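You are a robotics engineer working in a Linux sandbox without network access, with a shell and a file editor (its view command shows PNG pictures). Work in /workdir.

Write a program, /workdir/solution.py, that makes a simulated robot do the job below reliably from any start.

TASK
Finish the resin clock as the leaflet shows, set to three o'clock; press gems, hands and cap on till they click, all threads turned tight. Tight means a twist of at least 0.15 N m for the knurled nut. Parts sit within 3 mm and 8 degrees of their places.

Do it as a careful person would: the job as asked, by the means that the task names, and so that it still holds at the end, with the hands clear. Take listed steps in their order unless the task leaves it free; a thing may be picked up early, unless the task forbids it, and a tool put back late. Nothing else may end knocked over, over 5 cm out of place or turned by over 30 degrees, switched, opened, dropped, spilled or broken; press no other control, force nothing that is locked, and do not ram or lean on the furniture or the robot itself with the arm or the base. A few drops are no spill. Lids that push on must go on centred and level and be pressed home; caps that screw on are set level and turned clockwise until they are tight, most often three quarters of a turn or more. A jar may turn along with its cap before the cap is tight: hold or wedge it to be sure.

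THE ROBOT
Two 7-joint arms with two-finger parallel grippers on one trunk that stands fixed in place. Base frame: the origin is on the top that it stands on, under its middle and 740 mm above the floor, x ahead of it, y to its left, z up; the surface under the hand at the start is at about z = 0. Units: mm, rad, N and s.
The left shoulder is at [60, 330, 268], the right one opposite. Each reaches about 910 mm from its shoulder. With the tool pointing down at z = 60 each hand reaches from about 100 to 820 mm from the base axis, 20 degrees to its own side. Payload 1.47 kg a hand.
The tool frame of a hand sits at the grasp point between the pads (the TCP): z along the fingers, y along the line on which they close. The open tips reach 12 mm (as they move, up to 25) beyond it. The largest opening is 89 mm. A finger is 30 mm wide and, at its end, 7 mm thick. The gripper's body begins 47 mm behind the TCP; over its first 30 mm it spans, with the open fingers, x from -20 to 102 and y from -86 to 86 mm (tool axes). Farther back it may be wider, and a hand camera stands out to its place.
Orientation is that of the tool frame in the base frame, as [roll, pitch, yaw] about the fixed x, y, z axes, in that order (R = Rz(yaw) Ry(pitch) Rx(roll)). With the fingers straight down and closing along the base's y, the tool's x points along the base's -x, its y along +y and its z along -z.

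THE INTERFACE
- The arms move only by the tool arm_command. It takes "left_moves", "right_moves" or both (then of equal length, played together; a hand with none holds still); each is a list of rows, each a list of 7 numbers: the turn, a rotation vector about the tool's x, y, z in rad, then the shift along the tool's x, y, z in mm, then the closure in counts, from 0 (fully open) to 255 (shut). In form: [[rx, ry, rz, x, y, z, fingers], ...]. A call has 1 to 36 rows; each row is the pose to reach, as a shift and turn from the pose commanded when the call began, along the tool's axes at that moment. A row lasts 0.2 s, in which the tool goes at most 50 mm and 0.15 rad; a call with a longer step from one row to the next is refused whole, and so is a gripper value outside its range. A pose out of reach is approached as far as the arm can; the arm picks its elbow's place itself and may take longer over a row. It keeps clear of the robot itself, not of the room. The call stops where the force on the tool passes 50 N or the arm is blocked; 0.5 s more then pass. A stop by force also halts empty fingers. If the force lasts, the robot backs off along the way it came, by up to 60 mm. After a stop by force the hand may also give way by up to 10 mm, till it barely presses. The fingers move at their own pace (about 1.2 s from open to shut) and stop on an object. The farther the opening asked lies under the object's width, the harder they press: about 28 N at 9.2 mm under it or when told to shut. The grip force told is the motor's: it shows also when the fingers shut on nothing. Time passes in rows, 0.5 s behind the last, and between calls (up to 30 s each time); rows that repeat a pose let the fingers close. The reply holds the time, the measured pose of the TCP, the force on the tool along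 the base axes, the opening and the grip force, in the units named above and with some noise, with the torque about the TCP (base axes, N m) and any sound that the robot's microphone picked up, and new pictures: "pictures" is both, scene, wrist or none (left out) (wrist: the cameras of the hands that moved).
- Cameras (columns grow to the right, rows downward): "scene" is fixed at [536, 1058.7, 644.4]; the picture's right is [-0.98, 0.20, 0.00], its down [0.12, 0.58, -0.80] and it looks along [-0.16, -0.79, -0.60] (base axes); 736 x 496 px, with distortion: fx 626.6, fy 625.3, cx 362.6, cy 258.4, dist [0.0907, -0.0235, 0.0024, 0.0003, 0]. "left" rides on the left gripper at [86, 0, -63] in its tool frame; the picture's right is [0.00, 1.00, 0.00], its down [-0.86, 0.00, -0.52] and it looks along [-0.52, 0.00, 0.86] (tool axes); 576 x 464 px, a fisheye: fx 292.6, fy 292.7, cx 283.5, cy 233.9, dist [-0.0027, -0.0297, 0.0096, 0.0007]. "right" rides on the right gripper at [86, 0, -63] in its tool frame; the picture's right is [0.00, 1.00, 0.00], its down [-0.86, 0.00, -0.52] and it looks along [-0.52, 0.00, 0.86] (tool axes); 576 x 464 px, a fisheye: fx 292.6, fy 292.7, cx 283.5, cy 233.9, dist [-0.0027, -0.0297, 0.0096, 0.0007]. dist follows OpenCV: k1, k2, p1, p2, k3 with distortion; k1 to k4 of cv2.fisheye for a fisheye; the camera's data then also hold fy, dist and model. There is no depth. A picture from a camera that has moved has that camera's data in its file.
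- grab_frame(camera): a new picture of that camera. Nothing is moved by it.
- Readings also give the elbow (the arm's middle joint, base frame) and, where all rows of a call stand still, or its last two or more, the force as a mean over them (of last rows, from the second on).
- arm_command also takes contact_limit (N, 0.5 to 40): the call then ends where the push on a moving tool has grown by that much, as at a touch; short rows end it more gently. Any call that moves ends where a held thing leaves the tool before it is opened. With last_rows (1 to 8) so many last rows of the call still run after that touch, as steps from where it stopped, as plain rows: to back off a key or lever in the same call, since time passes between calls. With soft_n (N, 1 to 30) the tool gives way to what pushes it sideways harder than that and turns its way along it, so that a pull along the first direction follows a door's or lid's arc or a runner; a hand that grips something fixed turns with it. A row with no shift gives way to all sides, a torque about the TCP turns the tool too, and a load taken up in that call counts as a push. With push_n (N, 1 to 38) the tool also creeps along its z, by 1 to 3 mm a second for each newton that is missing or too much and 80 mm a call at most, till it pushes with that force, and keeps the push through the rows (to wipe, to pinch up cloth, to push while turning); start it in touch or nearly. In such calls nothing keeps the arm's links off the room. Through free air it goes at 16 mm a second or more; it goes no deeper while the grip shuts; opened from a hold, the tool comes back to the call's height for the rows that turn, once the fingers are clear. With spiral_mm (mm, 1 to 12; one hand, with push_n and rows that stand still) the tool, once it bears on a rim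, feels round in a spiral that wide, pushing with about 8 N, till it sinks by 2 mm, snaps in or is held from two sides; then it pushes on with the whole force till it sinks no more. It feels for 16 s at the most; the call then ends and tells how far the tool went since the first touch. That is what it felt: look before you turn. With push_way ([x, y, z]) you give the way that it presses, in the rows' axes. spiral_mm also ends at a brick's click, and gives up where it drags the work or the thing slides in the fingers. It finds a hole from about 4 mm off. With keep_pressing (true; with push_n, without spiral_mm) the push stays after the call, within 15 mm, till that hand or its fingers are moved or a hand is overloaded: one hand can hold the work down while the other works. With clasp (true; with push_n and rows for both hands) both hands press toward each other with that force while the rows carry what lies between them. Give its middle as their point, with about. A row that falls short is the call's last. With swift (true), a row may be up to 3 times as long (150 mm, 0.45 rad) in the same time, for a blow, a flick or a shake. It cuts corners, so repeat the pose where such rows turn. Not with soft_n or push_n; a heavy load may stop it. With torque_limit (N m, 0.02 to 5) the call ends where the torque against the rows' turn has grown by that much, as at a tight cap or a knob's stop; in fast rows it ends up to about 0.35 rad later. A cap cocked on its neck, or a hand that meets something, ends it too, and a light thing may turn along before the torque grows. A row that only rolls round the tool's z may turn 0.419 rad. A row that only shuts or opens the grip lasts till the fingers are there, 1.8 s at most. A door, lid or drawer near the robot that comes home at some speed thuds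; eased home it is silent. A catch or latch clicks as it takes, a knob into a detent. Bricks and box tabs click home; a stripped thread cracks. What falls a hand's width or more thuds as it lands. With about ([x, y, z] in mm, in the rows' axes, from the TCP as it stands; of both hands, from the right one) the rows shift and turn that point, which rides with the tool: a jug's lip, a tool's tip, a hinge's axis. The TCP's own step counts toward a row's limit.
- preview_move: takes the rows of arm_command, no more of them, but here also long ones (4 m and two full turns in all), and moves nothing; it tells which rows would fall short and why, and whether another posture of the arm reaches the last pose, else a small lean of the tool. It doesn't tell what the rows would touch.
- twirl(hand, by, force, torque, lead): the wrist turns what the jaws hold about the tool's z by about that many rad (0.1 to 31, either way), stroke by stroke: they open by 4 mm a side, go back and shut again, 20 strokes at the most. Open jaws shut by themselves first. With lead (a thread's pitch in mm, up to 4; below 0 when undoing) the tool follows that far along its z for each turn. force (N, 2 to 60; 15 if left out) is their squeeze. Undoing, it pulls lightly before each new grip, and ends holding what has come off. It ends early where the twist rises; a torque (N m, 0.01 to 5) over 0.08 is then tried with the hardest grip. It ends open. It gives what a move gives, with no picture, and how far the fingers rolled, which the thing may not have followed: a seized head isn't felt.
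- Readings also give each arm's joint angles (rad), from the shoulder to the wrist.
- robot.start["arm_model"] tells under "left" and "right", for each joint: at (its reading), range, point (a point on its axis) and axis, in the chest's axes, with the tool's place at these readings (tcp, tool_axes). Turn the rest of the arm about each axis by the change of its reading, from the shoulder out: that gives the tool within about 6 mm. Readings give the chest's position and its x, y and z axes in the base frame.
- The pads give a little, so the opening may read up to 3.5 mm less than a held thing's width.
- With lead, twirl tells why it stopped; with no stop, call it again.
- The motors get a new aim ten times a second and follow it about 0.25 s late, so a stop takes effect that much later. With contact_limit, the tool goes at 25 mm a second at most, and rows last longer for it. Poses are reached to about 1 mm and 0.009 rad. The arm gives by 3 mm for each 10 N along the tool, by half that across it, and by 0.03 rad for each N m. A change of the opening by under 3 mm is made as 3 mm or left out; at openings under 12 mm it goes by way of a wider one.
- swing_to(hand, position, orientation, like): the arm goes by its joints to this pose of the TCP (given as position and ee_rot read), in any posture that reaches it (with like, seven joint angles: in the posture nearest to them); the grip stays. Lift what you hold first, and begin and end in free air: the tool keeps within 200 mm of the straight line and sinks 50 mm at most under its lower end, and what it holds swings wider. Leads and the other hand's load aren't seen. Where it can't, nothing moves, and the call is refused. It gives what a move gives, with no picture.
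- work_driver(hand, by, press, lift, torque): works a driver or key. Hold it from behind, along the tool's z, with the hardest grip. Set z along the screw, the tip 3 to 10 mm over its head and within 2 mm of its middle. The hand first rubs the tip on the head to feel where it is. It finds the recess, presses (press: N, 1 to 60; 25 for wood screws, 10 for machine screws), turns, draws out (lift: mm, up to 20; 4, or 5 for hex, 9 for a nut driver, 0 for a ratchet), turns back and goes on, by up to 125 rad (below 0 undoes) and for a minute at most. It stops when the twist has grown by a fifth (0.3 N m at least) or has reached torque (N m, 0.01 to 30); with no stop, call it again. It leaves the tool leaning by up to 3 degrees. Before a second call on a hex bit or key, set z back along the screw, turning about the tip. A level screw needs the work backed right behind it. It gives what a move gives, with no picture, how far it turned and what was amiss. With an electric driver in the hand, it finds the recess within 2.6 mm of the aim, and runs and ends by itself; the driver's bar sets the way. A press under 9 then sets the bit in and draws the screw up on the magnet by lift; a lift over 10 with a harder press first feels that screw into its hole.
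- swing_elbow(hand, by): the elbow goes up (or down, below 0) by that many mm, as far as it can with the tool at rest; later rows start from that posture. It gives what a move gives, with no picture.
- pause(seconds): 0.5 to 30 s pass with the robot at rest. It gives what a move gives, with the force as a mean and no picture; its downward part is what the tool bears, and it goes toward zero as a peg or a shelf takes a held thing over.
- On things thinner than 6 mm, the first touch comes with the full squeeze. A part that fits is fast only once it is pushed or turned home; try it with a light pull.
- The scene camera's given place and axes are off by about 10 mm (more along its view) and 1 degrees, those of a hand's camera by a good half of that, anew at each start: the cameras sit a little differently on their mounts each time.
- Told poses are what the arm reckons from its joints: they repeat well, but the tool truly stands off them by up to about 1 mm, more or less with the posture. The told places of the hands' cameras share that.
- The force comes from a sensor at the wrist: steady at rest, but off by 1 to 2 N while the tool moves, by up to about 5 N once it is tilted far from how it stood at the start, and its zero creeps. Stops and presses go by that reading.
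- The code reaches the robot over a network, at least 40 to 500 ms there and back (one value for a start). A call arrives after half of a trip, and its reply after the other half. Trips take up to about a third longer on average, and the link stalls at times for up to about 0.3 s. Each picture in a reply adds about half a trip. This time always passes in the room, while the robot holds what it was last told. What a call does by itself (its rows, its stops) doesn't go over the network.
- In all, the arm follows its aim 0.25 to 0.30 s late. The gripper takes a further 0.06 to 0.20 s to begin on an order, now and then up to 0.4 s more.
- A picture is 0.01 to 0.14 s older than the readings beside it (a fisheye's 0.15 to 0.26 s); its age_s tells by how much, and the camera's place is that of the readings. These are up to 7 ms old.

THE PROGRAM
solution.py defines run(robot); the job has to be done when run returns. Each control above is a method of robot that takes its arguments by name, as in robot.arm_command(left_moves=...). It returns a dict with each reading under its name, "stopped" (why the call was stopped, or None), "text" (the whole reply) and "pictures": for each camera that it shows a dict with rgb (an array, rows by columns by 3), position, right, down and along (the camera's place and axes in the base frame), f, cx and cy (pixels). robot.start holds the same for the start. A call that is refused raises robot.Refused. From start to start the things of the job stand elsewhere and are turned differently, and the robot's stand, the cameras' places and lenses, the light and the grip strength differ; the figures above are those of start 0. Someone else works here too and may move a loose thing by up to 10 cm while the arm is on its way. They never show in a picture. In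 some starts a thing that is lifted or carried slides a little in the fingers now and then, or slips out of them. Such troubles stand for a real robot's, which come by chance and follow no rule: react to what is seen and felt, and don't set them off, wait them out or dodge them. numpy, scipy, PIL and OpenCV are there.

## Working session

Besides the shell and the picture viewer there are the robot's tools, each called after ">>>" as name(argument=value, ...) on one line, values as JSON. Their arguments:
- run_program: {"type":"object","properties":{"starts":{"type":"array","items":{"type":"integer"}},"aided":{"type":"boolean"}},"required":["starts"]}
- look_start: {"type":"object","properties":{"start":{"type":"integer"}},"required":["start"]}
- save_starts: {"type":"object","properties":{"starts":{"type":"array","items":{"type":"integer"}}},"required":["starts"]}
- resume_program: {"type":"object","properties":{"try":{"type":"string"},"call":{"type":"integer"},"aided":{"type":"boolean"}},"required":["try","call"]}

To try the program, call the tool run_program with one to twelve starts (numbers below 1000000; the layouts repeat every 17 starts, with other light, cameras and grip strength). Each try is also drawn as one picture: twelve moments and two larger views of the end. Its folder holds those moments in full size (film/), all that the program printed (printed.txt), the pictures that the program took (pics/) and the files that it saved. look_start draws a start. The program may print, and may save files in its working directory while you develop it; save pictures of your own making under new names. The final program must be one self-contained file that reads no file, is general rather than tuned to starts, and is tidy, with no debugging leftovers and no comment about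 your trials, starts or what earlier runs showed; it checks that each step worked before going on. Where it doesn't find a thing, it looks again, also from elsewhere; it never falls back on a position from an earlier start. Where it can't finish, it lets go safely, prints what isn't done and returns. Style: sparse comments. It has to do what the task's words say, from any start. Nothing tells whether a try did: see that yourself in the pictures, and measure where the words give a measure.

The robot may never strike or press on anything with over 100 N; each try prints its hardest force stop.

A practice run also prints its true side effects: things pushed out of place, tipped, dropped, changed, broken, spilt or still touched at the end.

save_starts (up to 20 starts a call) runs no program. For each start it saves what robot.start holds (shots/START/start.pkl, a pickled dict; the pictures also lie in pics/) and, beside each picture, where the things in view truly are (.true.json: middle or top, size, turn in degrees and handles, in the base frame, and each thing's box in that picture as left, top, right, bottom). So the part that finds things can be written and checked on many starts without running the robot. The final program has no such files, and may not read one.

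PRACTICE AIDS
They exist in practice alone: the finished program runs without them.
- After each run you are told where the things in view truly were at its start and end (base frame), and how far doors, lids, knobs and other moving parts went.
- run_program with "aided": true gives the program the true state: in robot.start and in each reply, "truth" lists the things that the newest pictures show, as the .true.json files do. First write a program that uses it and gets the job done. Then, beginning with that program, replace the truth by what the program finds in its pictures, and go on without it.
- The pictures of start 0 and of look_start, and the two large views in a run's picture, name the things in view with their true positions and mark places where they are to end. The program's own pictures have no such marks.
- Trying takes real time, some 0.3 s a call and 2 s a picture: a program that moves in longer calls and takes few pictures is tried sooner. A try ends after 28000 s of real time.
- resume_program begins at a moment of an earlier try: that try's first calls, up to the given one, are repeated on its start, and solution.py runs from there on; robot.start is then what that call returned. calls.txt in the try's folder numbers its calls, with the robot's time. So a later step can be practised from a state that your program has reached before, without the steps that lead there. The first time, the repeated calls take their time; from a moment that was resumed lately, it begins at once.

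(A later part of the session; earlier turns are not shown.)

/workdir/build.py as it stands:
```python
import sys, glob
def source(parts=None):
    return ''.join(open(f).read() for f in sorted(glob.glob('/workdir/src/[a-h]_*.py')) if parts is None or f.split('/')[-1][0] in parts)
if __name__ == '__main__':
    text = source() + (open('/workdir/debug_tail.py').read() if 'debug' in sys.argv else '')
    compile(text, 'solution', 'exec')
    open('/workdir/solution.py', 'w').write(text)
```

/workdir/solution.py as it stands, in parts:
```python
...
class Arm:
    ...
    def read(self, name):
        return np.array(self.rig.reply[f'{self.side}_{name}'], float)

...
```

```bash
cd /workdir; cat src/d_room.py
```

```text
def box(q, low, high):
    """Signed distance from a box."""
    d = np.maximum(np.asarray(low) - q, q - np.asarray(high))
    return norm(np.maximum(d, 0)) + np.minimum(d.max(-1), 0)


def post(points, middle, radius, low, high):
    """Signed distance from an upright cylinder."""
    return box(np.stack([apart(points, middle), points[..., 2]], -1), [-radius, low], [radius, high])


def hand_spheres(opening):
    """Spheres (x, y, z, radius) that wrap the gripper, in the tool's axes from between the fingertips."""
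    half = opening / 2
    finger = [(x, half + 3.5, z, 3.5) for x in (-12, -4, 4, 12) for z in (-3.5, -10)]
    finger += [(x, half + 7, z, 7) for x in (-9, 0, 9) for z in (-18, -31)]
    finger += [(0, half + 18, -50, 13), (0, 48 + 0.6 * half, -68, 11)]
    body = [(0, 27, z, 30) for z in (-98, -130, -162)]
    middle = [(92, 0, -108, 24), (58, 0, -133, 12), (-42, 0, -118, 22), (-42, 0, -135, 22)]
    middle += [(0, 0, z, 46) for z in (-200, -245, -290)]
    return np.array([(x, s * y, z, r) for x, y, z, r in finger + body for s in (1, -1)] + middle, float)


def hovering(poses):
    return [(tip - HOVER * R[:, 2], R) for tip, R in poses]


class Room:
    """What the hands have to keep clear of."""

    def __init__(self, arms, dial):
        self.arms, self.dial, self.holder, self.leaflet = arms, dial, None, None
        self.parts, self.mounted = [], []

    def fixtures(self, points):
        """Distance from everything but the table, the loose parts and the arms' links."""
        q = self.dial.local(points)
        sheet = self.leaflet.local(points) if self.leaflet else q - [20, 150, 0]
        width = 215 if self.leaflet else 250
        clock = [box(q, [-127, -127, -50], [127, 127, 20]), post(points, self.dial.centre, DIAL_R, -50, DIAL_Z),
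                 post(points, self.dial.centre, 4, 0, SPINDLE_TOP)]
        easel = np.maximum(box(sheet, [-width, -50, -50], [width, 220, 275]), 0.5 * sheet[..., 2] - 0.866 * sheet[..., 1])
        walls = [400 - q[..., 1], 920 - np.abs(q[..., 0] + 40), box(q, [-900, 160, 680], [900, 500, 900])]
        supplies = [box(q, [-900, 305, -50], [900, 500, 130]), box(q, [455, 215, -50], [900, 500, 60])]
        stand = [post(points, [0, 0], 50, -50, 70), box(points, [-100, -27, 70], [72, 27, 108]),
                 post(points, [-5, -3], 20, 0, 900)]
        distances = [*clock, easel, *walls, *supplies, *stand]
        for shoulder in SHOULDER.values():
            distances += [post(points, shoulder, 64, -50, 12), post(points, shoulder, 48, 0, 320)]
        if self.holder:
            distances.append(box(self.holder.local(points), [-96, -71, -50], [96, 71, HOLDER_Z]))
        return np.min(distances, 0)

    def on_table(self, points, margin=0):
        return box(self.dial.local(points)[..., :2], [-660, -430], [660, 400]) < -margin

    def floor(self, points):
        """The height of what a part at these places would rest on."""
        on_holder = box(self.holder.local(points)[..., :2], [-95, -70], [95, 70]) < 0 if self.holder else False
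        return np.select([apart(points, self.dial.centre) < DIAL_R,
                          box(self.dial.local(points)[..., :2], [-125, -125], [125, 125]) < 0, on_holder],
                         [DIAL_Z, PLATE_Z, HOLDER_Z], 0.0)

    def find_furniture(self, views):
        """Measures the gem holder and the lower edge of the leaflet."""
        def board(right, up):
            outside = np.maximum(np.abs(right) - 95, np.abs(up) - 70)
            return np.where(outside < 0, 1.0, -1.0 * (outside < 20))

        def edge(right, up):
            return np.where((np.abs(right) < 210) & (up > 0), 1.0, -0.7) * (np.abs(up) < 14) * (np.abs(right) < 240)

        def pine(view, points):
            return colours(view, points)['holder']

        def paper(view, points):
            share = colours(view, points)
            return share['white'] + 0.5 * share['holder']

        yaws = self.dial.yaw + np.radians(np.arange(-30, 31))
        beside = plane(self.dial.point(-260, -20, 0), 240, 2.0, HOLDER_Z)
        behind = plane(self.dial.point(0, 180, 0), 330, 2.0, 0)
        self.holder = match(views, beside, pine, board, 150, yaws) or self.holder
        self.leaflet = match(views, behind, paper, edge, 244, yaws[10:-10]) or self.leaflet

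    def floors(self, place):
        """The heights at which the foot of a part near a place could be; a gem may stand in a hole."""
        levels = set(self.floor(place + 6 * np.array([heading(angle) for angle in around(4)])))
        if apart(self.dial.holes(), place).min() < 6:
            levels.add(IN_DIAL)
        return levels | {IN_HOLDER} if HOLDER_Z in levels else levels

    def rests(self, kind, place):
        """The ways in which a part may lie at a place; near a step it may be propped up."""
        ring = place + (kind.length + 5) * np.array([heading(angle) for angle in around(24)])
        return kind.rests + (kind.props if self.floor(ring).any() else [])

    def recognise(self, views, place, colour):
        """The part of a colour near a place, taken as upright unless it clearly lies otherwise."""
        kinds, floors = [kind for kind in KINDS if kind.colour == colour], self.floors(place)
        part = identify(views, place, {kind: kind.rests[:2 if kind is NUT else 1] for kind in kinds}, floors, rough=True)
        if 0.2 < part.match < 0.6 and part.score > 20:
            other = identify(views, place, {kind: self.rests(kind, place) for kind in kinds}, floors, rough=True)
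            if other.match > max(0.65, part.match + 0.1):
                return other
        return part

    def spot(self, views, middle, half):
        """The loose parts that the views show within a square."""
        if not views:
            return []
        points = plane(middle, half, 2.5, 0)
        points[..., 2] = self.floor(points) + 9
        free = (self.fixtures(points) > 2) & self.on_table(points)
        views = self.without_known(views)
        names = sorted({kind.colour for kind in KINDS})
        votes, total = np.zeros((len(names), len(views), *free.shape), np.float16), 0.1
        for k, view in enumerate(views):
            shown, share = view.shows(points), colours(view, points)
            weight = shown * free * (300 * (view.p[2] - points[..., 2]) / norm(points - view.p) ** 2) ** 2
            votes[:, k] = [weight * (cv2.blur(share[name] * shown, (5, 5)) + 0.001) for name in names]
            total = total + weight
        peaks, fits, parts = [], [], []
        for colour, vote in zip(names, votes):
            support = vote.sum(0, dtype=float) / total
            for i, j in np.argwhere((support > 0.3) & (support == ndimage.maximum_filter(support, 7))):
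                best = [views[k] for k in np.argsort(-vote[:, i, j])[:3] if vote[k, i, j] > 0]
                peaks.append((support[i, j], colour, points[i, j], best))
        for _, colour, place, best in sorted(peaks, key=lambda peak: -peak[0]):
            if not any(part.covers(place) and part.match > 0.68 for part, _, _ in fits):
                fits.append((self.recognise(best, place, colour), place, best))
        for part, place, best in sorted(fits, key=lambda fit: -fit[0].score * fit[0].match):
            if any(other.covers(place) for other in parts):
                continue
            if any(other.nears(part) and other.kind.colour == part.kind.colour for other in parts):
                rest = [view.without(pieces_of(parts), 1.0) for view in best]
                part = self.recognise(rest, place, part.kind.colour)
            if part.plausible() and self.on_table(part.middle) and not any(other.covers(part.middle) for other in parts):
                parts.append(part)
        return parts

    def without_known(self, views):
        """The views with the fixed things blanked out that could be taken for loose parts."""
        known = CAMERA_STAND + pieces_of(self.mounted) + [self.dial.point(*piece.T) for piece in SPINDLE_AND_SUN]
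        if self.leaflet:
            known += [self.leaflet.point(*piece.T) for piece in LEAFLET]
        return [view.without(known, 2.0) for view in views]

    def without_neighbours(self, views, part):
        others = pieces_of(other for other in self.parts if other is not part and other.nears(part))
        return [view.without(others, 0.5) for view in self.without_known(views)]

    def distance(self, arm, points, skip=None, arm_margin=10):
        spheres = np.vstack([part.spheres() for part in self.parts + self.mounted if part is not skip]
                            + [other.spheres() + [0, 0, 0, arm_margin] for other in self.arms if other is not arm])
        gaps = (cdist(points.reshape(-1, 3), spheres[:, :3]) - spheres[:, 3]).min(1)
        return np.minimum(self.fixtures(points), gaps.reshape(points.shape[:-1]))

    def clearance(self, arm, poses, opening, skip=None, arm_margin=10):
        """Per pose, the room left around the fingers and around the rest of the hand, the wrist and the elbow."""
        spheres = hand_spheres(opening)
        if arm.load:
            spheres = np.vstack([spheres, arm.load.blade()])
        points = np.array([np.vstack([tip + spheres[:, :3] @ R.T, arm.wrist(tip, R), arm.elbow(tip, R)])
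                           for tip, R in poses])
        radii, fingers = np.r_[spheres[:, 3], 70, 70], np.r_[spheres[:, 2] > -40, False, False]
        room = self.distance(arm, points, skip, arm_margin) - radii
        return room[:, fingers].min(1), np.minimum(room, points[..., 2] - radii)[:, ~fingers].min(1)

    def access(self, arm, poses, opening, skip=None):
        """Per pose, the room left around the hand there and on the way in along the fingers."""
        hover = hovering(poses)
        lifted = [(at_height(tip, max(tip[2], CARRY)), R) for tip, R in hover]
        return np.minimum.reduce([self.clearance(arm, poses, opening, skip)[1],
                                  *self.clearance(arm, hover, opening, skip), *self.clearance(arm, lifted, opening, skip)])

    def path(self, arm, tip, R, skip=None):
        """Poses that lift the hand, take it round the furniture and lower it to a pose; None if there's no room."""
        def ends(tip, R):
            rise = CARRY - tip[2] if tip[2] < CARRY - 8 else 0
            slanted = [tip - rise * R[:, 2] / max(-R[2, 2], 0.7)] if rise and R[2, 2] > -0.995 else []
            return [tip + rise * UP] + slanted

        def swung(via, angle, R):
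            return via, turn(UP * (bearing(via - arm.shoulder) - angle)) @ R

        def trial(leave, vias, enter):
            poses = arm.route([(leave, arm.R), *vias, (enter, R), (tip, R)])
            tips = np.array([p for p, _ in poses])
            room = np.minimum(*self.clearance(arm, poses, max(arm.opening, 20), skip, arm_margin=-20))
            ease = np.minimum.reduce([room, apart(tips, arm.shoulder) - 200, [660 - arm.span(*pose) for pose in poses]])
            blocked = room.min() < min(3, room[0] - 1, room[-1] - 1)
            cost = np.inf if blocked else np.sum(np.maximum(30 - ease, 0) ** 2) / 30 + len(poses)
            return cost, -1 if blocked else ease[tips[:, 2] > CARRY - 9].min(initial=99), poses

        leave, enter = min(itertools.product(ends(arm.tip, arm.R), ends(tip, R)), key=lambda e: trial(e[0], [], e[1])[0])
        trials = [trial(leave, [], enter)]
        if trials[0][1] < 30:
            height = max(leave[2], enter[2])
            start, end = wrap(bearing(leave - arm.shoulder)), wrap(bearing(enter - arm.shoulder))
            arc = [at_height(arm.shoulder + 320 * heading(a), height) for a in (start, (start + end) / 2, end)]
            raised = [at_height(p, max(height, 240)) for p in (leave, enter)]
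            trials.append(trial(leave, [(raised[0], arm.R), (raised[1], R)], enter))
            inward = [self.dial.point(np.clip(self.dial.local(p)[0], -400, 400), 0, height) for p in (leave, enter)]
            for via in arc + inward + [np.array([250, 0, height]), at_height(self.dial.centre, height)]:
                trials.append(trial(leave, [swung(via, start, arm.R), swung(via, end, R)], enter))
            trials.append(trial(leave, [swung(arc[0], start, arm.R), swung(arc[1], start, arm.R),
                                        swung(arc[1], end, R), swung(arc[2], end, R)], enter))
        cost, _, poses = min(trials, key=lambda t: t[0])
        if cost == np.inf:
            return None
        return self.kept_low(arm, poses) if arm.load and not arm.load.kind.bladed else poses

    def kept_low(self, arm, poses):
        """The poses of a path as low as there's room for, so that a load that can roll hasn't far to fall."""
        def at(heights):
            return [(at_height(tip, z), R) for (tip, R), z in zip(poses, heights)]

        tips, rows = np.array([tip for tip, _ in poses]), np.arange(len(poses))
        ground = self.floor(tips[:, None] + [45 * heading(angle) for angle in around(8)]).max(1)
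        needed = tips[:, 2]
        for rise in (90, 75, 60, 45):
            room = np.minimum(*self.clearance(arm, at(ground + rise), arm.gap))
            needed = np.where(room > 20, ground + rise, needed)
        needed = ndimage.maximum_filter1d(np.r_[arm.tip[2], needed[:-1], tips[-1, 2]], 3)[1:]
        return at(np.minimum((needed - 18 * np.abs(rows - rows[:, None])).max(1), tips[:, 2]))

    def ranked(self, arm, poses, scores, skip=None, entries=None):
        """Indices of the best poses that the arm can get to, each by way of its entry pose; best first."""
        scores = np.array([score - arm.strain(*pose) if score > -60 else -np.inf for pose, score in zip(poses, scores)])
        tips, turns = (np.array(column) for column in zip(*poses))
        for _ in range(14):
            i = int(np.argmax(scores))
            if scores[i] < -60:
                return
            tip, R = poses[i]
            path = self.path(arm, *(entries or poses)[i], skip)
            if path and arm.reaches(path + [poses[i]]):
                yield i
            scores -= (12 * ramp(norm(R[:, 2] - turns[..., 2]) + norm(tip - tips) / 500, 0.25, 0)
                       * (1 + ramp(turns[..., 0] @ R[:, 0], 0.5, 1)))
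            scores[i] = -np.inf

    def vantages(self, arm, point, distance, unlike, slant):
        """Poses that point the fingers at a place from a distance, and how good each is to look from."""
        grid = list(itertools.product(around(16), (0.0, 0.3, -0.3, 0.55)))
        poses = [(point - distance * tool(yaw, lean)[:, 2], tool(yaw, lean)) for yaw, lean in grid]
        room = np.minimum(*self.clearance(arm, poses, arm.opening))
        sights = np.array([tip + R @ CAMERA - point for tip, R in poses])
        blocked = self.fixtures(point + sights * np.linspace(0.25, 1, 12)[:, None, None]).min(0)
        close_by = self.fixtures(point + sights * np.linspace(0, 0.2, 6)[:, None, None]).clip(0, 8)
        scores = np.where(room > 4, np.minimum(room, 30), -np.inf)
        scores += np.minimum(blocked - 20, 0) + 4 * (close_by.min(0) - close_by[0])
        scores -= [25 * abs(lean - slant) + 2 * abs(wrap(yaw - split(arm.R)[0])) for yaw, lean in grid]
        for view in unlike:
            scores -= 35 * ramp(norm(unit(sights) - unit(view.p - point)), min(0.75, 130 / distance), 0.1)
        return poses, scores
```

```bash
cd /workdir; python3 build.py; python3 -m pyflakes solution.py 2>&1 | head; awk 'length>125' solution.py | wc -l; wc -l solution.py; grep -n "open(\|truth\|print(\|#" solution.py | cut -c1-170; python3 - <<'E'
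import ast,re
s=open('/workdir/solution.py').read(); t=ast.parse(s)
names={n.name for n in ast.walk(t) if isinstance(n,(ast.FunctionDef,ast.ClassDef))}|{n.id for n in ast.walk(t) if isinstance(n,ast.Name) and isinstance(n.ctx,ast.Store)}|{n.attr for n in ast.walk(t) if isinstance(n,ast.Attribute) and isinstance(n.ctx,ast.Store)}
print([n for n in names if len(re.findall(r'\b'+n+r'\b',s))<2])
E
cp solution.py solution_v9.py
```

```text
python3.13: No module named pyflakes
0
1687 solution.py
21:CAMERA = np.array([86.0, 0.0, -88.0])  # in the tool's axes, from between the fingertips
22:TIP = 25.0  # from the TCP to the fingertips
25:RIGHTS_ITSELF = 0.5  # a tilt from which a squat part falls onto its foot
29:IN_DIAL, IN_HOLDER = 25.0, 6.0  # the foot of a gem that stands loose in a hole
1159:        # The nut's faces look alike, so it is taken to lie the way it was left.
1487:        # A hand can't be turned once it has clicked, so it is pressed home only after a look.
1546:        # A pressing hand drifts away from its shoulder, so the fingers had better close across that way.
1686:        print(f'Stopped: {trouble}. Not done: {", ".join(step.name for step in todo)}.')
[]
```

>>> run_program(starts=[1200,1201,1202,1203,1204,1205,1206,1207,1208,1209,1210,1211])

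```text
start 1200: the program ran to its end; ended at 3070 s after 1460 calls; force stops 0; side effects: none; picture: runs/066_start1200/film.png
truly, at the start (base frame, mm): pink rosette middle [505.0, -558.0, 4.0], turned -90.0 degrees; red gem middle [315.0, 84.0, 11.0], turned 81.0 degrees; red gem middle [396.0, 62.0, 11.0], turned -19.0 degrees; black gem middle [234.0, 109.0, 11.0], turned -172.0 degrees; orange gem middle [70.0, 106.0, 11.0], turned 92.0 degrees; orange gem middle [354.0, -22.0, 11.0], turned 122.0 degrees; black gem middle [195.0, -66.0, 17.0], turned -29.0 degrees; green gem middle [184.0, -250.0, 11.0], turned 88.0 degrees; green gem middle [262.0, -129.0, 11.0], turned 34.0 degrees; black gem middle [94.0, -170.0, 11.0], turned 134.0 degrees; purple gem middle [310.0, -35.0, 11.0], turned -4.0 degrees; purple gem middle [281.0, 22.0, 11.0], turned -149.0 degrees; black gem middle [267.0, -365.0, 11.0], turned 25.0 degrees; knurled nut middle [608.0, -469.0, 5.0], turned 145.0 degrees; hour hand middle [720.0, -484.0, 5.0], turned 65.0 degrees; minute hand middle [611.0, -312.0, 5.0], turned 74.0 degrees
truly, at the end (base frame, mm): pink rosette middle [375.0, -219.0, 36.0], turned 44.0 degrees; red gem middle [467.0, -197.0, 35.0], turned -102.0 degrees; red gem middle [466.0, -246.0, 35.0], turned 53.0 degrees; black gem middle [310.0, -150.0, 35.0], turned 103.0 degrees; orange gem middle [397.0, -311.0, 35.0], turned -105.0 degrees; orange gem middle [348.0, -310.0, 35.0], turned 133.0 degrees; black gem middle [306.0, -284.0, 35.0], turned 51.0 degrees; green gem middle [284.0, -192.0, 35.0], turned 101.0 degrees; green gem middle [282.0, -241.0, 35.0], turned 76.0 degrees; black gem middle [444.0, -154.0, 35.0], turned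 58.0 degrees; purple gem middle [353.0, -127.0, 35.0], turned -156.0 degrees; purple gem middle [402.0, -128.0, 35.0], turned -34.0 degrees; black gem middle [440.0, -288.0, 35.0], turned -53.0 degrees; knurled nut middle [375.0, -219.0, 44.0], turned -56.0 degrees; hour hand middle [392.0, -236.0, 56.0], turned -46.0 degrees; minute hand middle [399.0, -192.0, 65.0], turned -42.0 degrees

start 1201: the program ran to its end; ended at 2126 s after 966 calls; force stops 0; side effects: none; picture: runs/066_start1201/film.png
truly, at the start (base frame, mm): pink rosette middle [547.0, -402.0, 4.0], turned -93.0 degrees; red gem middle [481.0, 9.0, 11.0], turned -79.0 degrees; red gem middle [338.0, -66.0, 11.0], turned 31.0 degrees; black gem middle [462.0, 134.0, 11.0], turned -33.0 degrees; orange gem middle [85.0, -93.0, 11.0], turned -160.0 degrees; orange gem middle [189.0, 133.0, 11.0], turned -13.0 degrees; black gem middle [181.0, 78.0, 11.0], turned 68.0 degrees; green gem middle [352.0, 194.0, 11.0], turned -174.0 degrees; green gem middle [69.0, -46.0, 11.0], turned -179.0 degrees; black gem middle [443.0, -35.0, 11.0], turned -4.0 degrees; purple gem middle [69.0, -139.0, 11.0], turned 126.0 degrees; purple gem middle [405.0, 112.0, 11.0], turned 44.0 degrees; black gem middle [470.0, 207.0, 11.0], turned 95.0 degrees; knurled nut middle [361.0, -549.0, 5.0], turned -69.0 degrees; hour hand middle [300.0, -564.0, 5.0], turned -38.0 degrees; minute hand middle [142.0, -164.0, 5.0], turned 42.0 degrees
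truly, at the end (base frame, mm): pink rosette middle [310.0, -221.0, 36.0], turned 89.0 degrees; red gem middle [391.0, -269.0, 35.0], turned 114.0 degrees; red gem middle [356.0, -303.0, 35.0], turned 120.0 degrees; black gem middle [312.0, -125.0, 35.0], turned -169.0 degrees; orange gem middle [261.0, -301.0, 35.0], turned -117.0 degrees; orange gem middle [227.0, -266.0, 35.0], turned 90.0 degrees; black gem middle [215.0, -218.0, 35.0], turned 171.0 degrees; green gem middle [265.0, -137.0, 35.0], turned 166.0 degrees; green gem middle [229.0, -171.0, 35.0], turned -77.0 degrees; black gem middle [405.0, -222.0, 35.0], turned 58.0 degrees; purple gem middle [393.0, -174.0, 35.0], turned -69.0 degrees; purple gem middle [359.0, -139.0, 35.0], turned -107.0 degrees; black gem middle [308.0, -315.0, 35.0], turned -85.0 degrees; knurled nut middle [310.0, -220.0, 44.0], turned 136.0 degrees; hour hand middle [310.0, -244.0, 56.0], turned -90.0 degrees; minute hand middle [346.0, -219.0, 65.0], turned -88.0 degrees

start 1202: the program ran to its end; ended at 1748 s after 892 calls; force stops 0; side effects: none; picture: runs/066_start1202/film.png
truly, at the start (base frame, mm): pink rosette middle [477.0, -366.0, 4.0], turned 74.0 degrees; red gem middle [136.0, -163.0, 11.0], turned -23.0 degrees; red gem middle [284.0, 53.0, 11.0], turned -152.0 degrees; black gem middle [234.0, -403.0, 11.0], turned 77.0 degrees; orange gem middle [186.0, 80.0, 11.0], turned -149.0 degrees; orange gem middle [27.0, -90.0, 11.0], turned 42.0 degrees; black gem middle [268.0, 156.0, 11.0], turned 146.0 degrees; green gem middle [373.0, -458.0, 11.0], turned 15.0 degrees; green gem middle [366.0, 3.0, 11.0], turned 134.0 degrees; black gem middle [177.0, -320.0, 11.0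], turned 7.0 degrees; purple gem middle [243.0, 83.0, 11.0], turned 133.0 degrees; purple gem middle [251.0, 15.0, 11.0], turned -2.0 degrees; black gem middle [315.0, -18.0, 11.0], turned -26.0 degrees; knurled nut middle [530.0, -298.0, 5.0], turned 158.0 degrees; hour hand middle [651.0, -342.0, 5.0], turned -19.0 degrees; minute hand middle [324.0, -553.0, 5.0], turned -121.0 degrees
truly, at the end (base frame, mm): pink rosette middle [375.0, -220.0, 36.0], turned -180.0 degrees; red gem middle [468.0, -243.0, 35.0], turned 172.0 degrees; red gem middle [467.0, -194.0, 35.0], turned 28.0 degrees; black gem middle [443.0, -286.0, 35.0], turned -117.0 degrees; orange gem middle [401.0, -311.0, 35.0], turned -103.0 degrees; orange gem middle [352.0, -311.0, 35.0], turned 87.0 degrees; black gem middle [308.0, -152.0, 35.0], turned -92.0 degrees; green gem middle [284.0, -195.0, 35.0], turned -149.0 degrees; green gem middle [284.0, -244.0, 35.0], turned -45.0 degrees; black gem middle [442.0, -151.0, 35.0], turned 38.0 degrees; purple gem middle [399.0, -127.0, 35.0], turned 141.0 degrees; purple gem middle [350.0, -127.0, 35.0], turned 74.0 degrees; black gem middle [309.0, -287.0, 35.0], turned 169.0 degrees; knurled nut middle [376.0, -219.0, 44.0], turned -115.0 degrees; hour hand middle [392.0, -236.0, 56.0], turned -46.0 degrees; minute hand middle [401.0, -194.0, 65.0], turned -46.0 degrees

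start 1203: the program ran to its end; ended at 1760 s after 909 calls; force stops 0; side effects: none; picture: runs/066_start1203/film.png
truly, at the start (base frame, mm): pink rosette middle [165.0, 12.0, 4.0], turned -163.0 degrees; red gem middle [703.0, 314.0, 11.0], turned -98.0 degrees; red gem middle [366.0, 368.0, 11.0], turned 60.0 degrees; black gem middle [253.0, 391.0, 11.0], turned 102.0 degrees; orange gem middle [473.0, 421.0, 11.0], turned -4.0 degrees; orange gem middle [620.0, 277.0, 8.0], turned 115.0 degrees; black gem middle [605.0, 228.0, 11.0], turned -154.0 degrees; green gem middle [653.0, 303.0, 11.0], turned -4.0 degrees; green gem middle [791.0, 398.0, 11.0], turned -17.0 degrees; black gem middle [602.0, 549.0, 11.0], turned 56.0 degrees; purple gem middle [401.0, 409.0, 11.0], turned 66.0 degrees; purple gem middle [368.0, 497.0, 11.0], turned 45.0 degrees; black gem middle [337.0, 400.0, 11.0], turned 179.0 degrees; knurled nut middle [265.0, 99.0, 5.0], turned -116.0 degrees; hour hand middle [37.0, 170.0, 5.0], turned -92.0 degrees; minute hand middle [283.0, 5.0, 5.0], turned 21.0 degrees
truly, at the end (base frame, mm): pink rosette middle [417.0, 191.0, 36.0], turned -135.0 degrees; red gem middle [443.0, 99.0, 35.0], turned 7.0 degrees; red gem middle [394.0, 99.0, 35.0], turned 164.0 degrees; black gem middle [351.0, 123.0, 35.0], turned 57.0 degrees; orange gem middle [326.0, 166.0, 35.0], turned -118.0 degrees; orange gem middle [326.0, 215.0, 35.0], turned 54.0 degrees; black gem middle [485.0, 259.0, 35.0], turned -21.0 degrees; green gem middle [393.0, 282.0, 35.0], turned 117.0 degrees; green gem middle [442.0, 283.0, 35.0], turned -1.0 degrees; black gem middle [350.0, 258.0, 35.0], turned 160.0 degrees; purple gem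 middle [510.0, 167.0, 35.0], turned 172.0 degrees; purple gem middle [510.0, 216.0, 35.0], turned 135.0 degrees; black gem middle [486.0, 124.0, 35.0], turned -92.0 degrees; knurled nut middle [418.0, 191.0, 44.0], turned 49.0 degrees; hour hand middle [401.0, 174.0, 56.0], turned -135.0 degrees; minute hand middle [444.0, 166.0, 65.0], turned -134.0 degrees

start 1204: the program ran to its end; ended at 1434 s after 780 calls; force stops 0; side effects: none; picture: runs/066_start1204/film.png
truly, at the start (base frame, mm): pink rosette middle [447.0, -459.0, 4.0], turned -25.0 degrees; red gem middle [231.0, -112.0, 11.0], turned -16.0 degrees; red gem middle [102.0, -106.0, 11.0], turned 53.0 degrees; black gem middle [489.0, -59.0, 11.0], turned -179.0 degrees; orange gem middle [147.0, -19.0, 11.0], turned -131.0 degrees; orange gem middle [159.0, -135.0, 11.0], turned 107.0 degrees; black gem middle [507.0, 46.0, 11.0], turned -33.0 degrees; green gem middle [270.0, 141.0, 11.0], turned -44.0 degrees; green gem middle [476.0, -103.0, 11.0], turned 18.0 degrees; black gem middle [529.0, 124.0, 11.0], turned -128.0 degrees; purple gem middle [446.0, -16.0, 11.0], turned 11.0 degrees; purple gem middle [436.0, -82.0, 11.0], turned -121.0 degrees; black gem middle [160.0, -231.0, 11.0], turned -120.0 degrees; knurled nut middle [261.0, -478.0, 5.0], turned -56.0 degrees; hour hand middle [178.0, -553.0, 5.0], turned 97.0 degrees; minute hand middle [399.0, -634.0, 5.0], turned -20.0 degrees
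truly, at the end (base frame, mm): pink rosette middle [360.0, -270.0, 36.0], turned 134.0 degrees; red gem middle [441.0, -319.0, 35.0], turned 179.0 degrees; red gem middle [406.0, -353.0, 35.0], turned -128.0 degrees; black gem middle [358.0, -365.0, 35.0], turned -76.0 degrees; orange gem middle [311.0, -351.0, 35.0], turned -73.0 degrees; orange gem middle [277.0, -316.0, 35.0], turned -75.0 degrees; black gem middle [362.0, -175.0, 35.0], turned 176.0 degrees; green gem middle [279.0, -221.0, 35.0], turned 164.0 degrees; green gem middle [314.0, -187.0, 35.0], turned 152.0 degrees; black gem middle [265.0, -268.0, 35.0], turned 66.0 degrees; purple gem middle [409.0, -189.0, 35.0], turned -156.0 degrees; purple gem middle [443.0, -224.0, 35.0], turned -123.0 degrees; black gem middle [455.0, -272.0, 35.0], turned 77.0 degrees; knurled nut middle [360.0, -270.0, 44.0], turned 138.0 degrees; hour hand middle [361.0, -294.0, 56.0], turned -88.0 degrees; minute hand middle [396.0, -269.0, 65.0], turned -88.0 degrees

start 1205: the program ran to its end; ended at 1499 s after 788 calls; force stops 0; side effects: none; picture: runs/066_start1205/film.png
truly, at the start (base frame, mm): pink rosette middle [141.0, -152.0, 4.0], turned -44.0 degrees; red gem middle [516.0, 78.0, 11.0], turned 143.0 degrees; red gem middle [676.0, 274.0, 11.0], turned 92.0 degrees; black gem middle [359.0, 335.0, 11.0], turned 16.0 degrees; orange gem middle [542.0, 187.0, 11.0], turned -165.0 degrees; orange gem middle [196.0, 250.0, 11.0], turned 54.0 degrees; black gem middle [595.0, 196.0, 11.0], turned -51.0 degrees; green gem middle [292.0, 361.0, 11.0], turned -42.0 degrees; green gem middle [758.0, 330.0, 11.0], turned 175.0 degrees; black gem middle [720.0, 224.0, 11.0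], turned 1.0 degrees; purple gem middle [613.0, 428.0, 11.0], turned -1.0 degrees; purple gem middle [643.0, 318.0, 11.0], turned 6.0 degrees; black gem middle [242.0, 404.0, 11.0], turned 136.0 degrees; knurled nut middle [239.0, -89.0, 5.0], turned 97.0 degrees; hour hand middle [173.0, -69.0, 5.0], turned -101.0 degrees; minute hand middle [92.0, 100.0, 5.0], turned 5.0 degrees
truly, at the end (base frame, mm): pink rosette middle [346.0, 120.0, 36.0], turned 0.0 degrees; red gem middle [322.0, 28.0, 35.0], turned -21.0 degrees; red gem middle [371.0, 28.0, 35.0], turned -163.0 degrees; black gem middle [280.0, 53.0, 35.0], turned 106.0 degrees; orange gem middle [255.0, 144.0, 35.0], turned -75.0 degrees; orange gem middle [255.0, 95.0, 35.0], turned 38.0 degrees; black gem middle [414.0, 52.0, 35.0], turned 54.0 degrees; green gem middle [372.0, 211.0, 35.0], turned 80.0 degrees; green gem middle [322.0, 211.0, 35.0], turned 160.0 degrees; black gem middle [280.0, 187.0, 35.0], turned 121.0 degrees; purple gem middle [439.0, 95.0, 35.0], turned 59.0 degrees; purple gem middle [439.0, 144.0, 35.0], turned 20.0 degrees; black gem middle [414.0, 187.0, 35.0], turned 106.0 degrees; knurled nut middle [347.0, 120.0, 44.0], turned -116.0 degrees; hour hand middle [330.0, 102.0, 56.0], turned -134.0 degrees; minute hand middle [373.0, 95.0, 65.0], turned -134.0 degrees

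start 1206: the program ran to its end; ended at 1519 s after 825 calls; force stops 0; side effects: none; picture: runs/066_start1206/film.png
truly, at the start (base frame, mm): pink rosette middle [394.0, -488.0, 4.0], turned -123.0 degrees; red gem middle [256.0, 158.0, 11.0], turned 72.0 degrees; red gem middle [265.0, -115.0, 11.0], turned 176.0 degrees; black gem middle [155.0, -248.0, 11.0], turned -100.0 degrees; orange gem middle [472.0, 67.0, 11.0], turned 110.0 degrees; orange gem middle [509.0, -18.0, 11.0], turned 93.0 degrees; black gem middle [219.0, 54.0, 11.0], turned -111.0 degrees; green gem middle [113.0, -252.0, 11.0], turned -69.0 degrees; green gem middle [447.0, -47.0, 11.0], turned 62.0 degrees; black gem middle [466.0, -92.0, 11.0], turned -47.0 degrees; purple gem middle [173.0, -22.0, 11.0], turned 24.0 degrees; purple gem middle [219.0, -91.0, 11.0], turned 57.0 degrees; black gem middle [131.0, -67.0, 11.0], turned -164.0 degrees; knurled nut middle [328.0, -519.0, 5.0], turned -10.0 degrees; hour hand middle [281.0, -684.0, 5.0], turned -145.0 degrees; minute hand middle [332.0, -586.0, 5.0], turned -93.0 degrees
truly, at the end (base frame, mm): pink rosette middle [360.0, -271.0, 36.0], turned 43.0 degrees; red gem middle [405.0, -354.0, 35.0], turned -110.0 degrees; red gem middle [441.0, -320.0, 35.0], turned 145.0 degrees; black gem middle [455.0, -273.0, 35.0], turned 94.0 degrees; orange gem middle [310.0, -351.0, 35.0], turned -71.0 degrees; orange gem middle [276.0, -315.0, 35.0], turned -29.0 degrees; black gem middle [363.0, -175.0, 35.0], turned 97.0 degrees; green gem middle [315.0, -186.0, 35.0], turned -102.0 degrees; green gem middle [279.0, -220.0, 35.0], turned -165.0 degrees; black gem middle [265.0, -267.0, 35.0],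 turned 72.0 degrees; purple gem middle [444.0, -225.0, 35.0], turned 157.0 degrees; purple gem middle [410.0, -189.0, 35.0], turned -94.0 degrees; black gem middle [357.0, -365.0, 35.0], turned -1.0 degrees; knurled nut middle [360.0, -270.0, 44.0], turned 163.0 degrees; hour hand middle [361.0, -294.0, 56.0], turned -88.0 degrees; minute hand middle [396.0, -270.0, 65.0], turned -91.0 degrees

start 1207: the program ran to its end; ended at 1892 s after 1025 calls; force stops 0; side effects: none; picture: runs/066_start1207/film.png
truly, at the start (base frame, mm): pink rosette middle [119.0, 124.0, 4.0], turned 130.0 degrees; red gem middle [254.0, 310.0, 11.0], turned 5.0 degrees; red gem middle [739.0, 336.0, 11.0], turned 1.0 degrees; black gem middle [750.0, 211.0, 11.0], turned 57.0 degrees; orange gem middle [741.0, 281.0, 11.0], turned -9.0 degrees; orange gem middle [455.0, 501.0, 11.0], turned -150.0 degrees; black gem middle [651.0, 558.0, 11.0], turned -73.0 degrees; green gem middle [479.0, 343.0, 9.0], turned -178.0 degrees; green gem middle [684.0, 194.0, 11.0], turned -11.0 degrees; black gem middle [398.0, 429.0, 11.0], turned 122.0 degrees; purple gem middle [604.0, 160.0, 11.0], turned 66.0 degrees; purple gem middle [626.0, 209.0, 11.0], turned -168.0 degrees; black gem middle [548.0, 110.0, 11.0], turned -149.0 degrees; knurled nut middle [356.0, -21.0, 5.0], turned -36.0 degrees; hour hand middle [199.0, 129.0, 5.0], turned 134.0 degrees; minute hand middle [189.0, -88.0, 5.0], turned -3.0 degrees
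truly, at the end (base frame, mm): pink rosette middle [418.0, 191.0, 36.0], turned 179.0 degrees; red gem middle [440.0, 99.0, 35.0], turned -13.0 degrees; red gem middle [390.0, 100.0, 35.0], turned 104.0 degrees; black gem middle [486.0, 256.0, 35.0], turned -34.0 degrees; orange gem middle [326.0, 218.0, 35.0], turned -5.0 degrees; orange gem middle [325.0, 168.0, 35.0], turned 118.0 degrees; black gem middle [348.0, 125.0, 35.0], turned 14.0 degrees; green gem middle [395.0, 283.0, 35.0], turned -126.0 degrees; green gem middle [444.0, 282.0, 35.0], turned 141.0 degrees; black gem middle [352.0, 260.0, 35.0], turned -135.0 degrees; purple gem middle [510.0, 213.0, 35.0], turned -71.0 degrees; purple gem middle [508.0, 164.0, 35.0], turned -36.0 degrees; black gem middle [483.0, 122.0, 35.0], turned 59.0 degrees; knurled nut middle [417.0, 191.0, 44.0], turned 138.0 degrees; hour hand middle [401.0, 174.0, 56.0], turned -134.0 degrees; minute hand middle [443.0, 166.0, 65.0], turned -134.0 degrees

start 1208: the program ran to its end; ended at 1887 s after 911 calls; force stops 0; side effects: none; picture: runs/066_start1208/film.png
truly, at the start (base frame, mm): pink rosette middle [426.0, -507.0, 4.0], turned 118.0 degrees; red gem middle [457.0, -25.0, 11.0], turned 90.0 degrees; red gem middle [475.0, 24.0, 11.0], turned -170.0 degrees; black gem middle [283.0, 222.0, 11.0], turned 31.0 degrees; orange gem middle [99.0, -201.0, 11.0], turned -2.0 degrees; orange gem middle [66.0, -164.0, 11.0], turned 119.0 degrees; black gem middle [244.0, 109.0, 17.0], turned -90.0 degrees; green gem middle [471.0, 145.0, 11.0], turned -116.0 degrees; green gem middle [304.0, -80.0, 11.0], turned 94.0 degrees; black gem middle [106.0, 24.0, 11.0], turned -121.0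 degrees; purple gem middle [424.0, 108.0, 11.0], turned 174.0 degrees; purple gem middle [480.0, 75.0, 11.0], turned 58.0 degrees; black gem middle [103.0, -105.0, 11.0], turned -104.0 degrees; knurled nut middle [226.0, -503.0, 5.0], turned -136.0 degrees; hour hand middle [393.0, -442.0, 5.0], turned 3.0 degrees; minute hand middle [198.0, -650.0, 5.0], turned -112.0 degrees
truly, at the end (base frame, mm): pink rosette middle [311.0, -220.0, 36.0], turned -90.0 degrees; red gem middle [392.0, -268.0, 35.0], turned -75.0 degrees; red gem middle [357.0, -303.0, 35.0], turned 10.0 degrees; black gem middle [312.0, -125.0, 35.0], turned -104.0 degrees; orange gem middle [228.0, -266.0, 35.0], turned 87.0 degrees; orange gem middle [262.0, -302.0, 35.0], turned 73.0 degrees; black gem middle [215.0, -219.0, 35.0], turned 14.0 degrees; green gem middle [229.0, -171.0, 35.0], turned 107.0 degrees; green gem middle [264.0, -137.0, 35.0], turned -131.0 degrees; black gem middle [309.0, -315.0, 35.0], turned -169.0 degrees; purple gem middle [393.0, -173.0, 35.0], turned 23.0 degrees; purple gem middle [359.0, -138.0, 35.0], turned -93.0 degrees; black gem middle [405.0, -221.0, 35.0], turned 91.0 degrees; knurled nut middle [310.0, -220.0, 44.0], turned 67.0 degrees; hour hand middle [311.0, -244.0, 56.0], turned -89.0 degrees; minute hand middle [346.0, -219.0, 65.0], turned -88.0 degrees

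start 1209: the program ran to its end; ended at 1820 s after 938 calls; force stops 0; side effects: none; picture: runs/066_start1209/film.png
truly, at the start (base frame, mm): pink rosette middle [118.0, -183.0, 4.0], turned 52.0 degrees; red gem middle [465.0, -105.0, 11.0], turned 35.0 degrees; red gem middle [482.0, -29.0, 11.0], turned 106.0 degrees; black gem middle [504.0, 54.0, 11.0], turned 112.0 degrees; orange gem middle [199.0, -264.0, 11.0], turned -66.0 degrees; orange gem middle [366.0, -126.0, 11.0], turned 134.0 degrees; black gem middle [464.0, -39.0, 11.0], turned -133.0 degrees; green gem middle [534.0, -49.0, 11.0], turned 174.0 degrees; green gem middle [231.0, -33.0, 11.0], turned -83.0 degrees; black gem middle [402.0, 167.0, 11.0], turned -146.0 degrees; purple gem middle [197.0, -176.0, 11.0], turned 4.0 degrees; purple gem middle [145.0, -90.0, 11.0], turned -35.0 degrees; black gem middle [179.0, 6.0, 11.0], turned -26.0 degrees; knurled nut middle [173.0, -338.0, 5.0], turned -24.0 degrees; hour hand middle [360.0, -481.0, 5.0], turned -87.0 degrees; minute hand middle [446.0, -572.0, 5.0], turned -93.0 degrees
truly, at the end (base frame, mm): pink rosette middle [361.0, -270.0, 36.0], turned 180.0 degrees; red gem middle [408.0, -352.0, 35.0], turned 140.0 degrees; red gem middle [443.0, -318.0, 35.0], turned -134.0 degrees; black gem middle [266.0, -269.0, 35.0], turned -53.0 degrees; orange gem middle [313.0, -352.0, 35.0], turned -97.0 degrees; orange gem middle [278.0, -317.0, 35.0], turned -136.0 degrees; black gem middle [361.0, -175.0, 35.0], turned 63.0 degrees; green gem middle [279.0, -222.0, 35.0], turned 69.0 degrees; green gem middle [314.0, -187.0, 35.0], turned 127.0 degrees; black gem middle [456.0, -270.0, 35.0], turned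 48.0 degrees; purple gem middle [443.0, -223.0, 35.0], turned -11.0 degrees; purple gem middle [409.0, -188.0, 35.0], turned 160.0 degrees; black gem middle [360.0, -365.0, 35.0], turned 34.0 degrees; knurled nut middle [361.0, -270.0, 44.0], turned 1.0 degrees; hour hand middle [361.0, -294.0, 56.0], turned -88.0 degrees; minute hand middle [397.0, -270.0, 65.0], turned -91.0 degrees

start 1210: the program ran to its end; ended at 1724 s after 897 calls; force stops 0; side effects: none; picture: runs/066_start1210/film.png
truly, at the start (base frame, mm): pink rosette middle [451.0, -453.0, 4.0], turned 81.0 degrees; red gem middle [118.0, -108.0, 11.0], turned -65.0 degrees; red gem middle [194.0, -130.0, 11.0], turned -85.0 degrees; black gem middle [286.0, 267.0, 11.0], turned -66.0 degrees; orange gem middle [486.0, 119.0, 11.0], turned 90.0 degrees; orange gem middle [530.0, 154.0, 11.0], turned 27.0 degrees; black gem middle [481.0, 32.0, 11.0], turned 144.0 degrees; green gem middle [353.0, -405.0, 11.0], turned -133.0 degrees; green gem middle [450.0, 177.0, 11.0], turned -95.0 degrees; black gem middle [134.0, -159.0, 11.0], turned 65.0 degrees; purple gem middle [441.0, 124.0, 11.0], turned 58.0 degrees; purple gem middle [164.0, 11.0, 11.0], turned 90.0 degrees; black gem middle [150.0, -49.0, 11.0], turned -138.0 degrees; knurled nut middle [367.0, -485.0, 5.0], turned 160.0 degrees; hour hand middle [282.0, -354.0, 5.0], turned -65.0 degrees; minute hand middle [278.0, -551.0, 5.0], turned 129.0 degrees
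truly, at the end (base frame, mm): pink rosette middle [360.0, -171.0, 36.0], turned -136.0 degrees; red gem middle [406.0, -253.0, 35.0], turned 128.0 degrees; red gem middle [442.0, -219.0, 35.0], turned 110.0 degrees; black gem middle [362.0, -75.0, 35.0], turned 158.0 degrees; orange gem middle [311.0, -252.0, 35.0], turned -76.0 degrees; orange gem middle [277.0, -216.0, 35.0], turned 146.0 degrees; black gem middle [359.0, -265.0, 35.0], turned -22.0 degrees; green gem middle [314.0, -87.0, 35.0], turned 160.0 degrees; green gem middle [279.0, -121.0, 35.0], turned 24.0 degrees; black gem middle [455.0, -172.0, 35.0], turned -102.0 degrees; purple gem middle [409.0, -89.0, 35.0], turned -93.0 degrees; purple gem middle [443.0, -124.0, 35.0], turned 179.0 degrees; black gem middle [265.0, -169.0, 35.0], turned 70.0 degrees; knurled nut middle [360.0, -170.0, 44.0], turned -11.0 degrees; hour hand middle [361.0, -194.0, 56.0], turned -90.0 degrees; minute hand middle [396.0, -167.0, 65.0], turned -86.0 degrees

start 1211: the program ran to its end; ended at 2230 s after 2013 calls; force stops 0; side effects: none; picture: runs/066_start1211/film.png
truly, at the start (base frame, mm): pink rosette middle [557.0, -257.0, 4.0], turned 118.0 degrees; red gem middle [84.0, -31.0, 11.0], turned -152.0 degrees; red gem middle [257.0, 90.0, 11.0], turned -46.0 degrees; black gem middle [453.0, 7.0, 11.0], turned -26.0 degrees; orange gem middle [133.0, 160.0, 11.0], turned 79.0 degrees; orange gem middle [299.0, -10.0, 9.0], turned 45.0 degrees; black gem middle [280.0, 126.0, 11.0], turned 99.0 degrees; green gem middle [138.0, -109.0, 11.0], turned -140.0 degrees; green gem middle [95.0, 203.0, 11.0], turned -127.0 degrees; black gem middle [238.0, -258.0, 11.0],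 turned -140.0 degrees; purple gem middle [59.0, -78.0, 11.0], turned -143.0 degrees; purple gem middle [41.0, 134.0, 11.0], turned 32.0 degrees; black gem middle [336.0, 57.0, 11.0], turned 1.0 degrees; knurled nut middle [549.0, -336.0, 5.0], turned 21.0 degrees; hour hand middle [644.0, -261.0, 5.0], turned 134.0 degrees; minute hand middle [569.0, -161.0, 5.0], turned -45.0 degrees
truly, at the end (base frame, mm): pink rosette middle [375.0, -148.0, 36.0], turned -92.0 degrees; red gem middle [467.0, -126.0, 35.0], turned 130.0 degrees; red gem middle [466.0, -176.0, 35.0], turned 148.0 degrees; black gem middle [440.0, -217.0, 35.0], turned 167.0 degrees; orange gem middle [397.0, -241.0, 35.0], turned 77.0 degrees; orange gem middle [348.0, -239.0, 35.0], turned -134.0 degrees; black gem middle [306.0, -214.0, 35.0], turned 111.0 degrees; green gem middle [284.0, -121.0, 35.0], turned 83.0 degrees; green gem middle [282.0, -170.0, 35.0], turned -85.0 degrees; black gem middle [310.0, -79.0, 35.0], turned 124.0 degrees; purple gem middle [353.0, -56.0, 35.0], turned -55.0 degrees; purple gem middle [402.0, -57.0, 35.0], turned -121.0 degrees; black gem middle [444.0, -83.0, 35.0], turned -150.0 degrees; knurled nut middle [375.0, -148.0, 44.0], turned -179.0 degrees; hour hand middle [392.0, -165.0, 56.0], turned -45.0 degrees; minute hand middle [582.0, -173.0, 5.0], turned -44.0 degrees
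Stopped: the minute hand at 12 would not go on. Not done: minute hand at 12, cap.
```

View /workdir/runs/066_start1211/film.png

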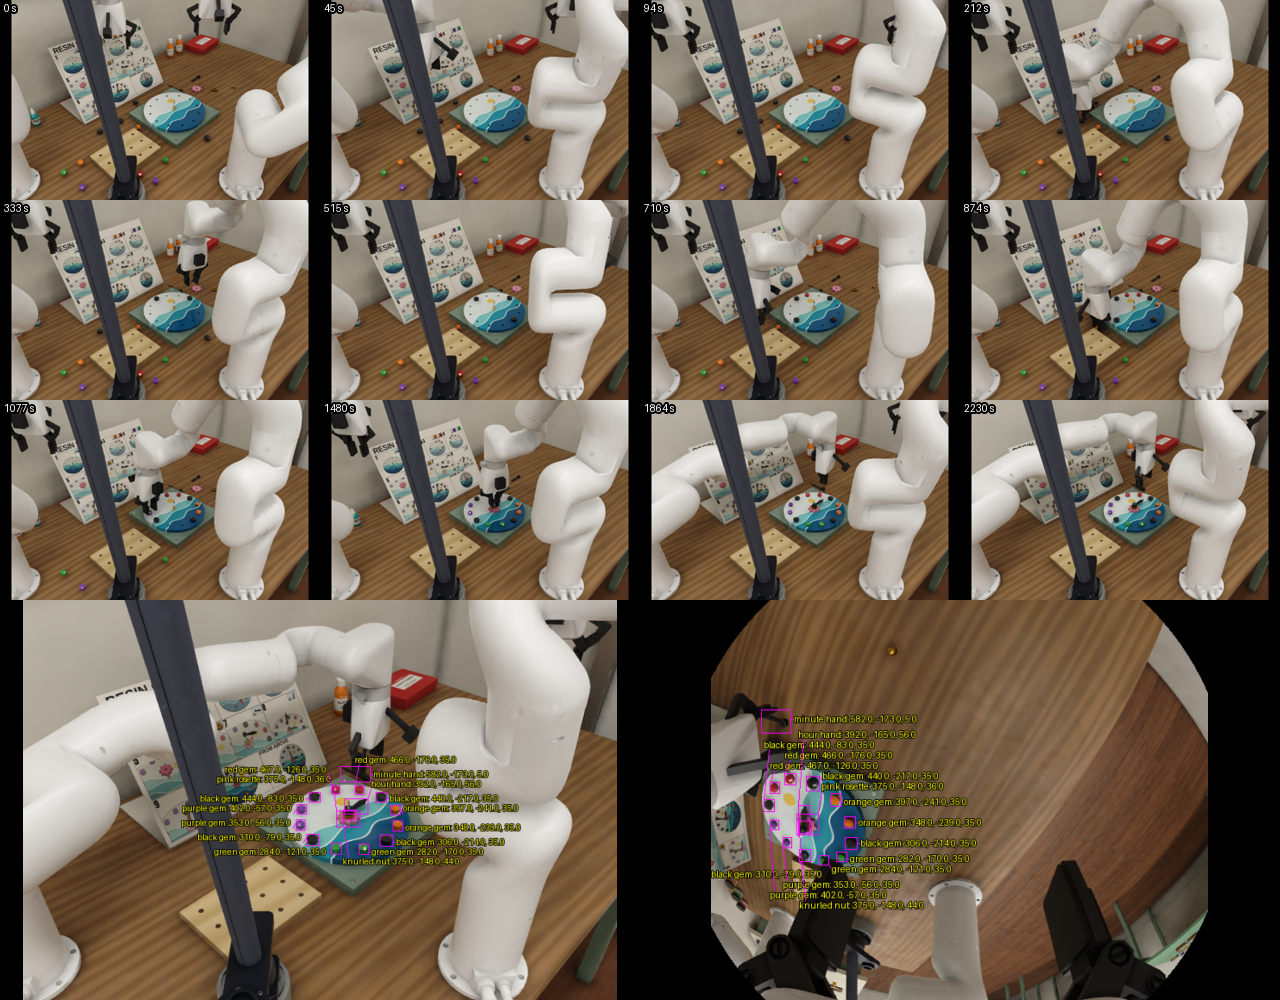

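```bash
cd /workdir; ls runs/066_start1211/pics | grep png | wc -l; ls runs/066_start1211/pics | grep png | sort -n | tail -75 | tr '\n' ' '; awk '$2>1450' runs/066_start1211/calls.txt | awk '{print $4}' | sort | uniq -c; cat replay.py | head -60
```

```text
156
531_right.png 536_right.png 542_right.png 545_right.png 550_right.png 566_right.png 570_right.png 574_right.png 602_right.png 605_right.png 610_right.png 619_right.png 630_right.png 640_right.png 643_right.png 647_right.png 651_right.png 660_right.png 670_right.png 683_right.png 689_right.png 697_right.png 700_right.png 709_right.png 721_right.png 731_right.png 736_right.png 754_right.png 791_left.png 795_left.png 800_left.png 809_left.png 821_left.png 832_left.png 843_right.png 847_right.png 851_right.png 860_right.png 871_right.png 882_right.png 885_right.png 889_right.png 893_right.png 909_right.png 912_right.png 916_right.png 922_right.png 938_right.png 966_right.png 970_right.png 973_right.png 989_right.png 1001_right.png 1004_right.png 1008_right.png 1015_left.png 1019_left.png 1274_right.png 1278_right.png 1290_right.png 1294_right.png 1316_right.png 1319_right.png 1344_right.png 1348_right.png 1636_right.png 1640_right.png 1655_right.png 1661_right.png 1676_right.png 1680_right.png 1695_right.png 1699_right.png 1745_right.png 1751_right.png     154 arm_command
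    954 preview_move
     39 swing_elbow
      6 twirl
import glob, json, numpy as np, cv2, build, pickle, os
ns = {}; exec(build.source(), ns); globals().update(ns)
np.set_printoptions(suppress=True, precision=1, linewidth=200)
def D(x):
    return None if x is None else f'<{x.kind.name} {x.middle} yaw {np.degrees(x.yaw) % 360:.0f} tilt {np.degrees(x.tilt):.0f} sp {np.degrees(x.spin):.0f} fl {x.floor:.0f} m {x.match:.2f} s {x.score:.0f} mg {x.margin:.0f}>'
class Replay:
    def __init__(s, run, start):
        s.dir = glob.glob(f'/workdir/runs/{run:03d}_start{start}')[0]
        s.files = {int(f.split('/')[-1].split('_')[0]): f for f in glob.glob(s.dir + '/pics/*.png') if '000_' not in f.split('/')[-1][:4]}
        ns_ = sorted(s.files); cache = s.dir + '/replay.pkl'
        if not os.path.exists(cache):
            dial = rough_dial([View(s.pic(n)) for n in ns_[:10]]); cal = {}
            for side in SIDE:
                mine = [n for n in ns_[:16] if side in s.files[n]][:5]
                mount, d = calibrate([View(s.pic(n)) for n in mine], dial)
                vs = [View(s.pic(n), mount) for n in mine]; sky = plane(d.point(-35, 60, 0), 15, 3.0, DIAL_Z)
                cal[side] = (mount, 210 / np.median(np.vstack([v.sample(sky)[v.shows(sky)] for v in vs]), 0), (*d.centre[:2], d.yaw))
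            s.cal = cal; main = 'left' if 'left' in s.files[ns_[12]] else 'right'
            room = Room([], Frame(*cal[main][2])); room.find_furniture([s.view(n) for n in ns_[:20]])
            pickle.dump((cal, main, [(*f.centre[:2], f.yaw) for f in (room.holder, room.leaflet)]), open(cache, 'wb'))
        s.cal, s.main, fr = pickle.load(open(cache, 'rb'))
        s.room = Room([], Frame(*s.cal[s.main][2])); s.room.holder, s.room.leaflet = (Frame(*f) for f in fr)
    def pic(s, n):
        f = s.files[n]; j = json.load(open(f[:-4] + '.json')); j['rgb'] = cv2.imread(f)[..., ::-1].copy(); return j
    def view(s, n, gap=89.0):
        mount, bal, _ = s.cal['left' if 'left' in s.files[n] else 'right']
        return View(s.pic(n), mount, bal, gap)
```

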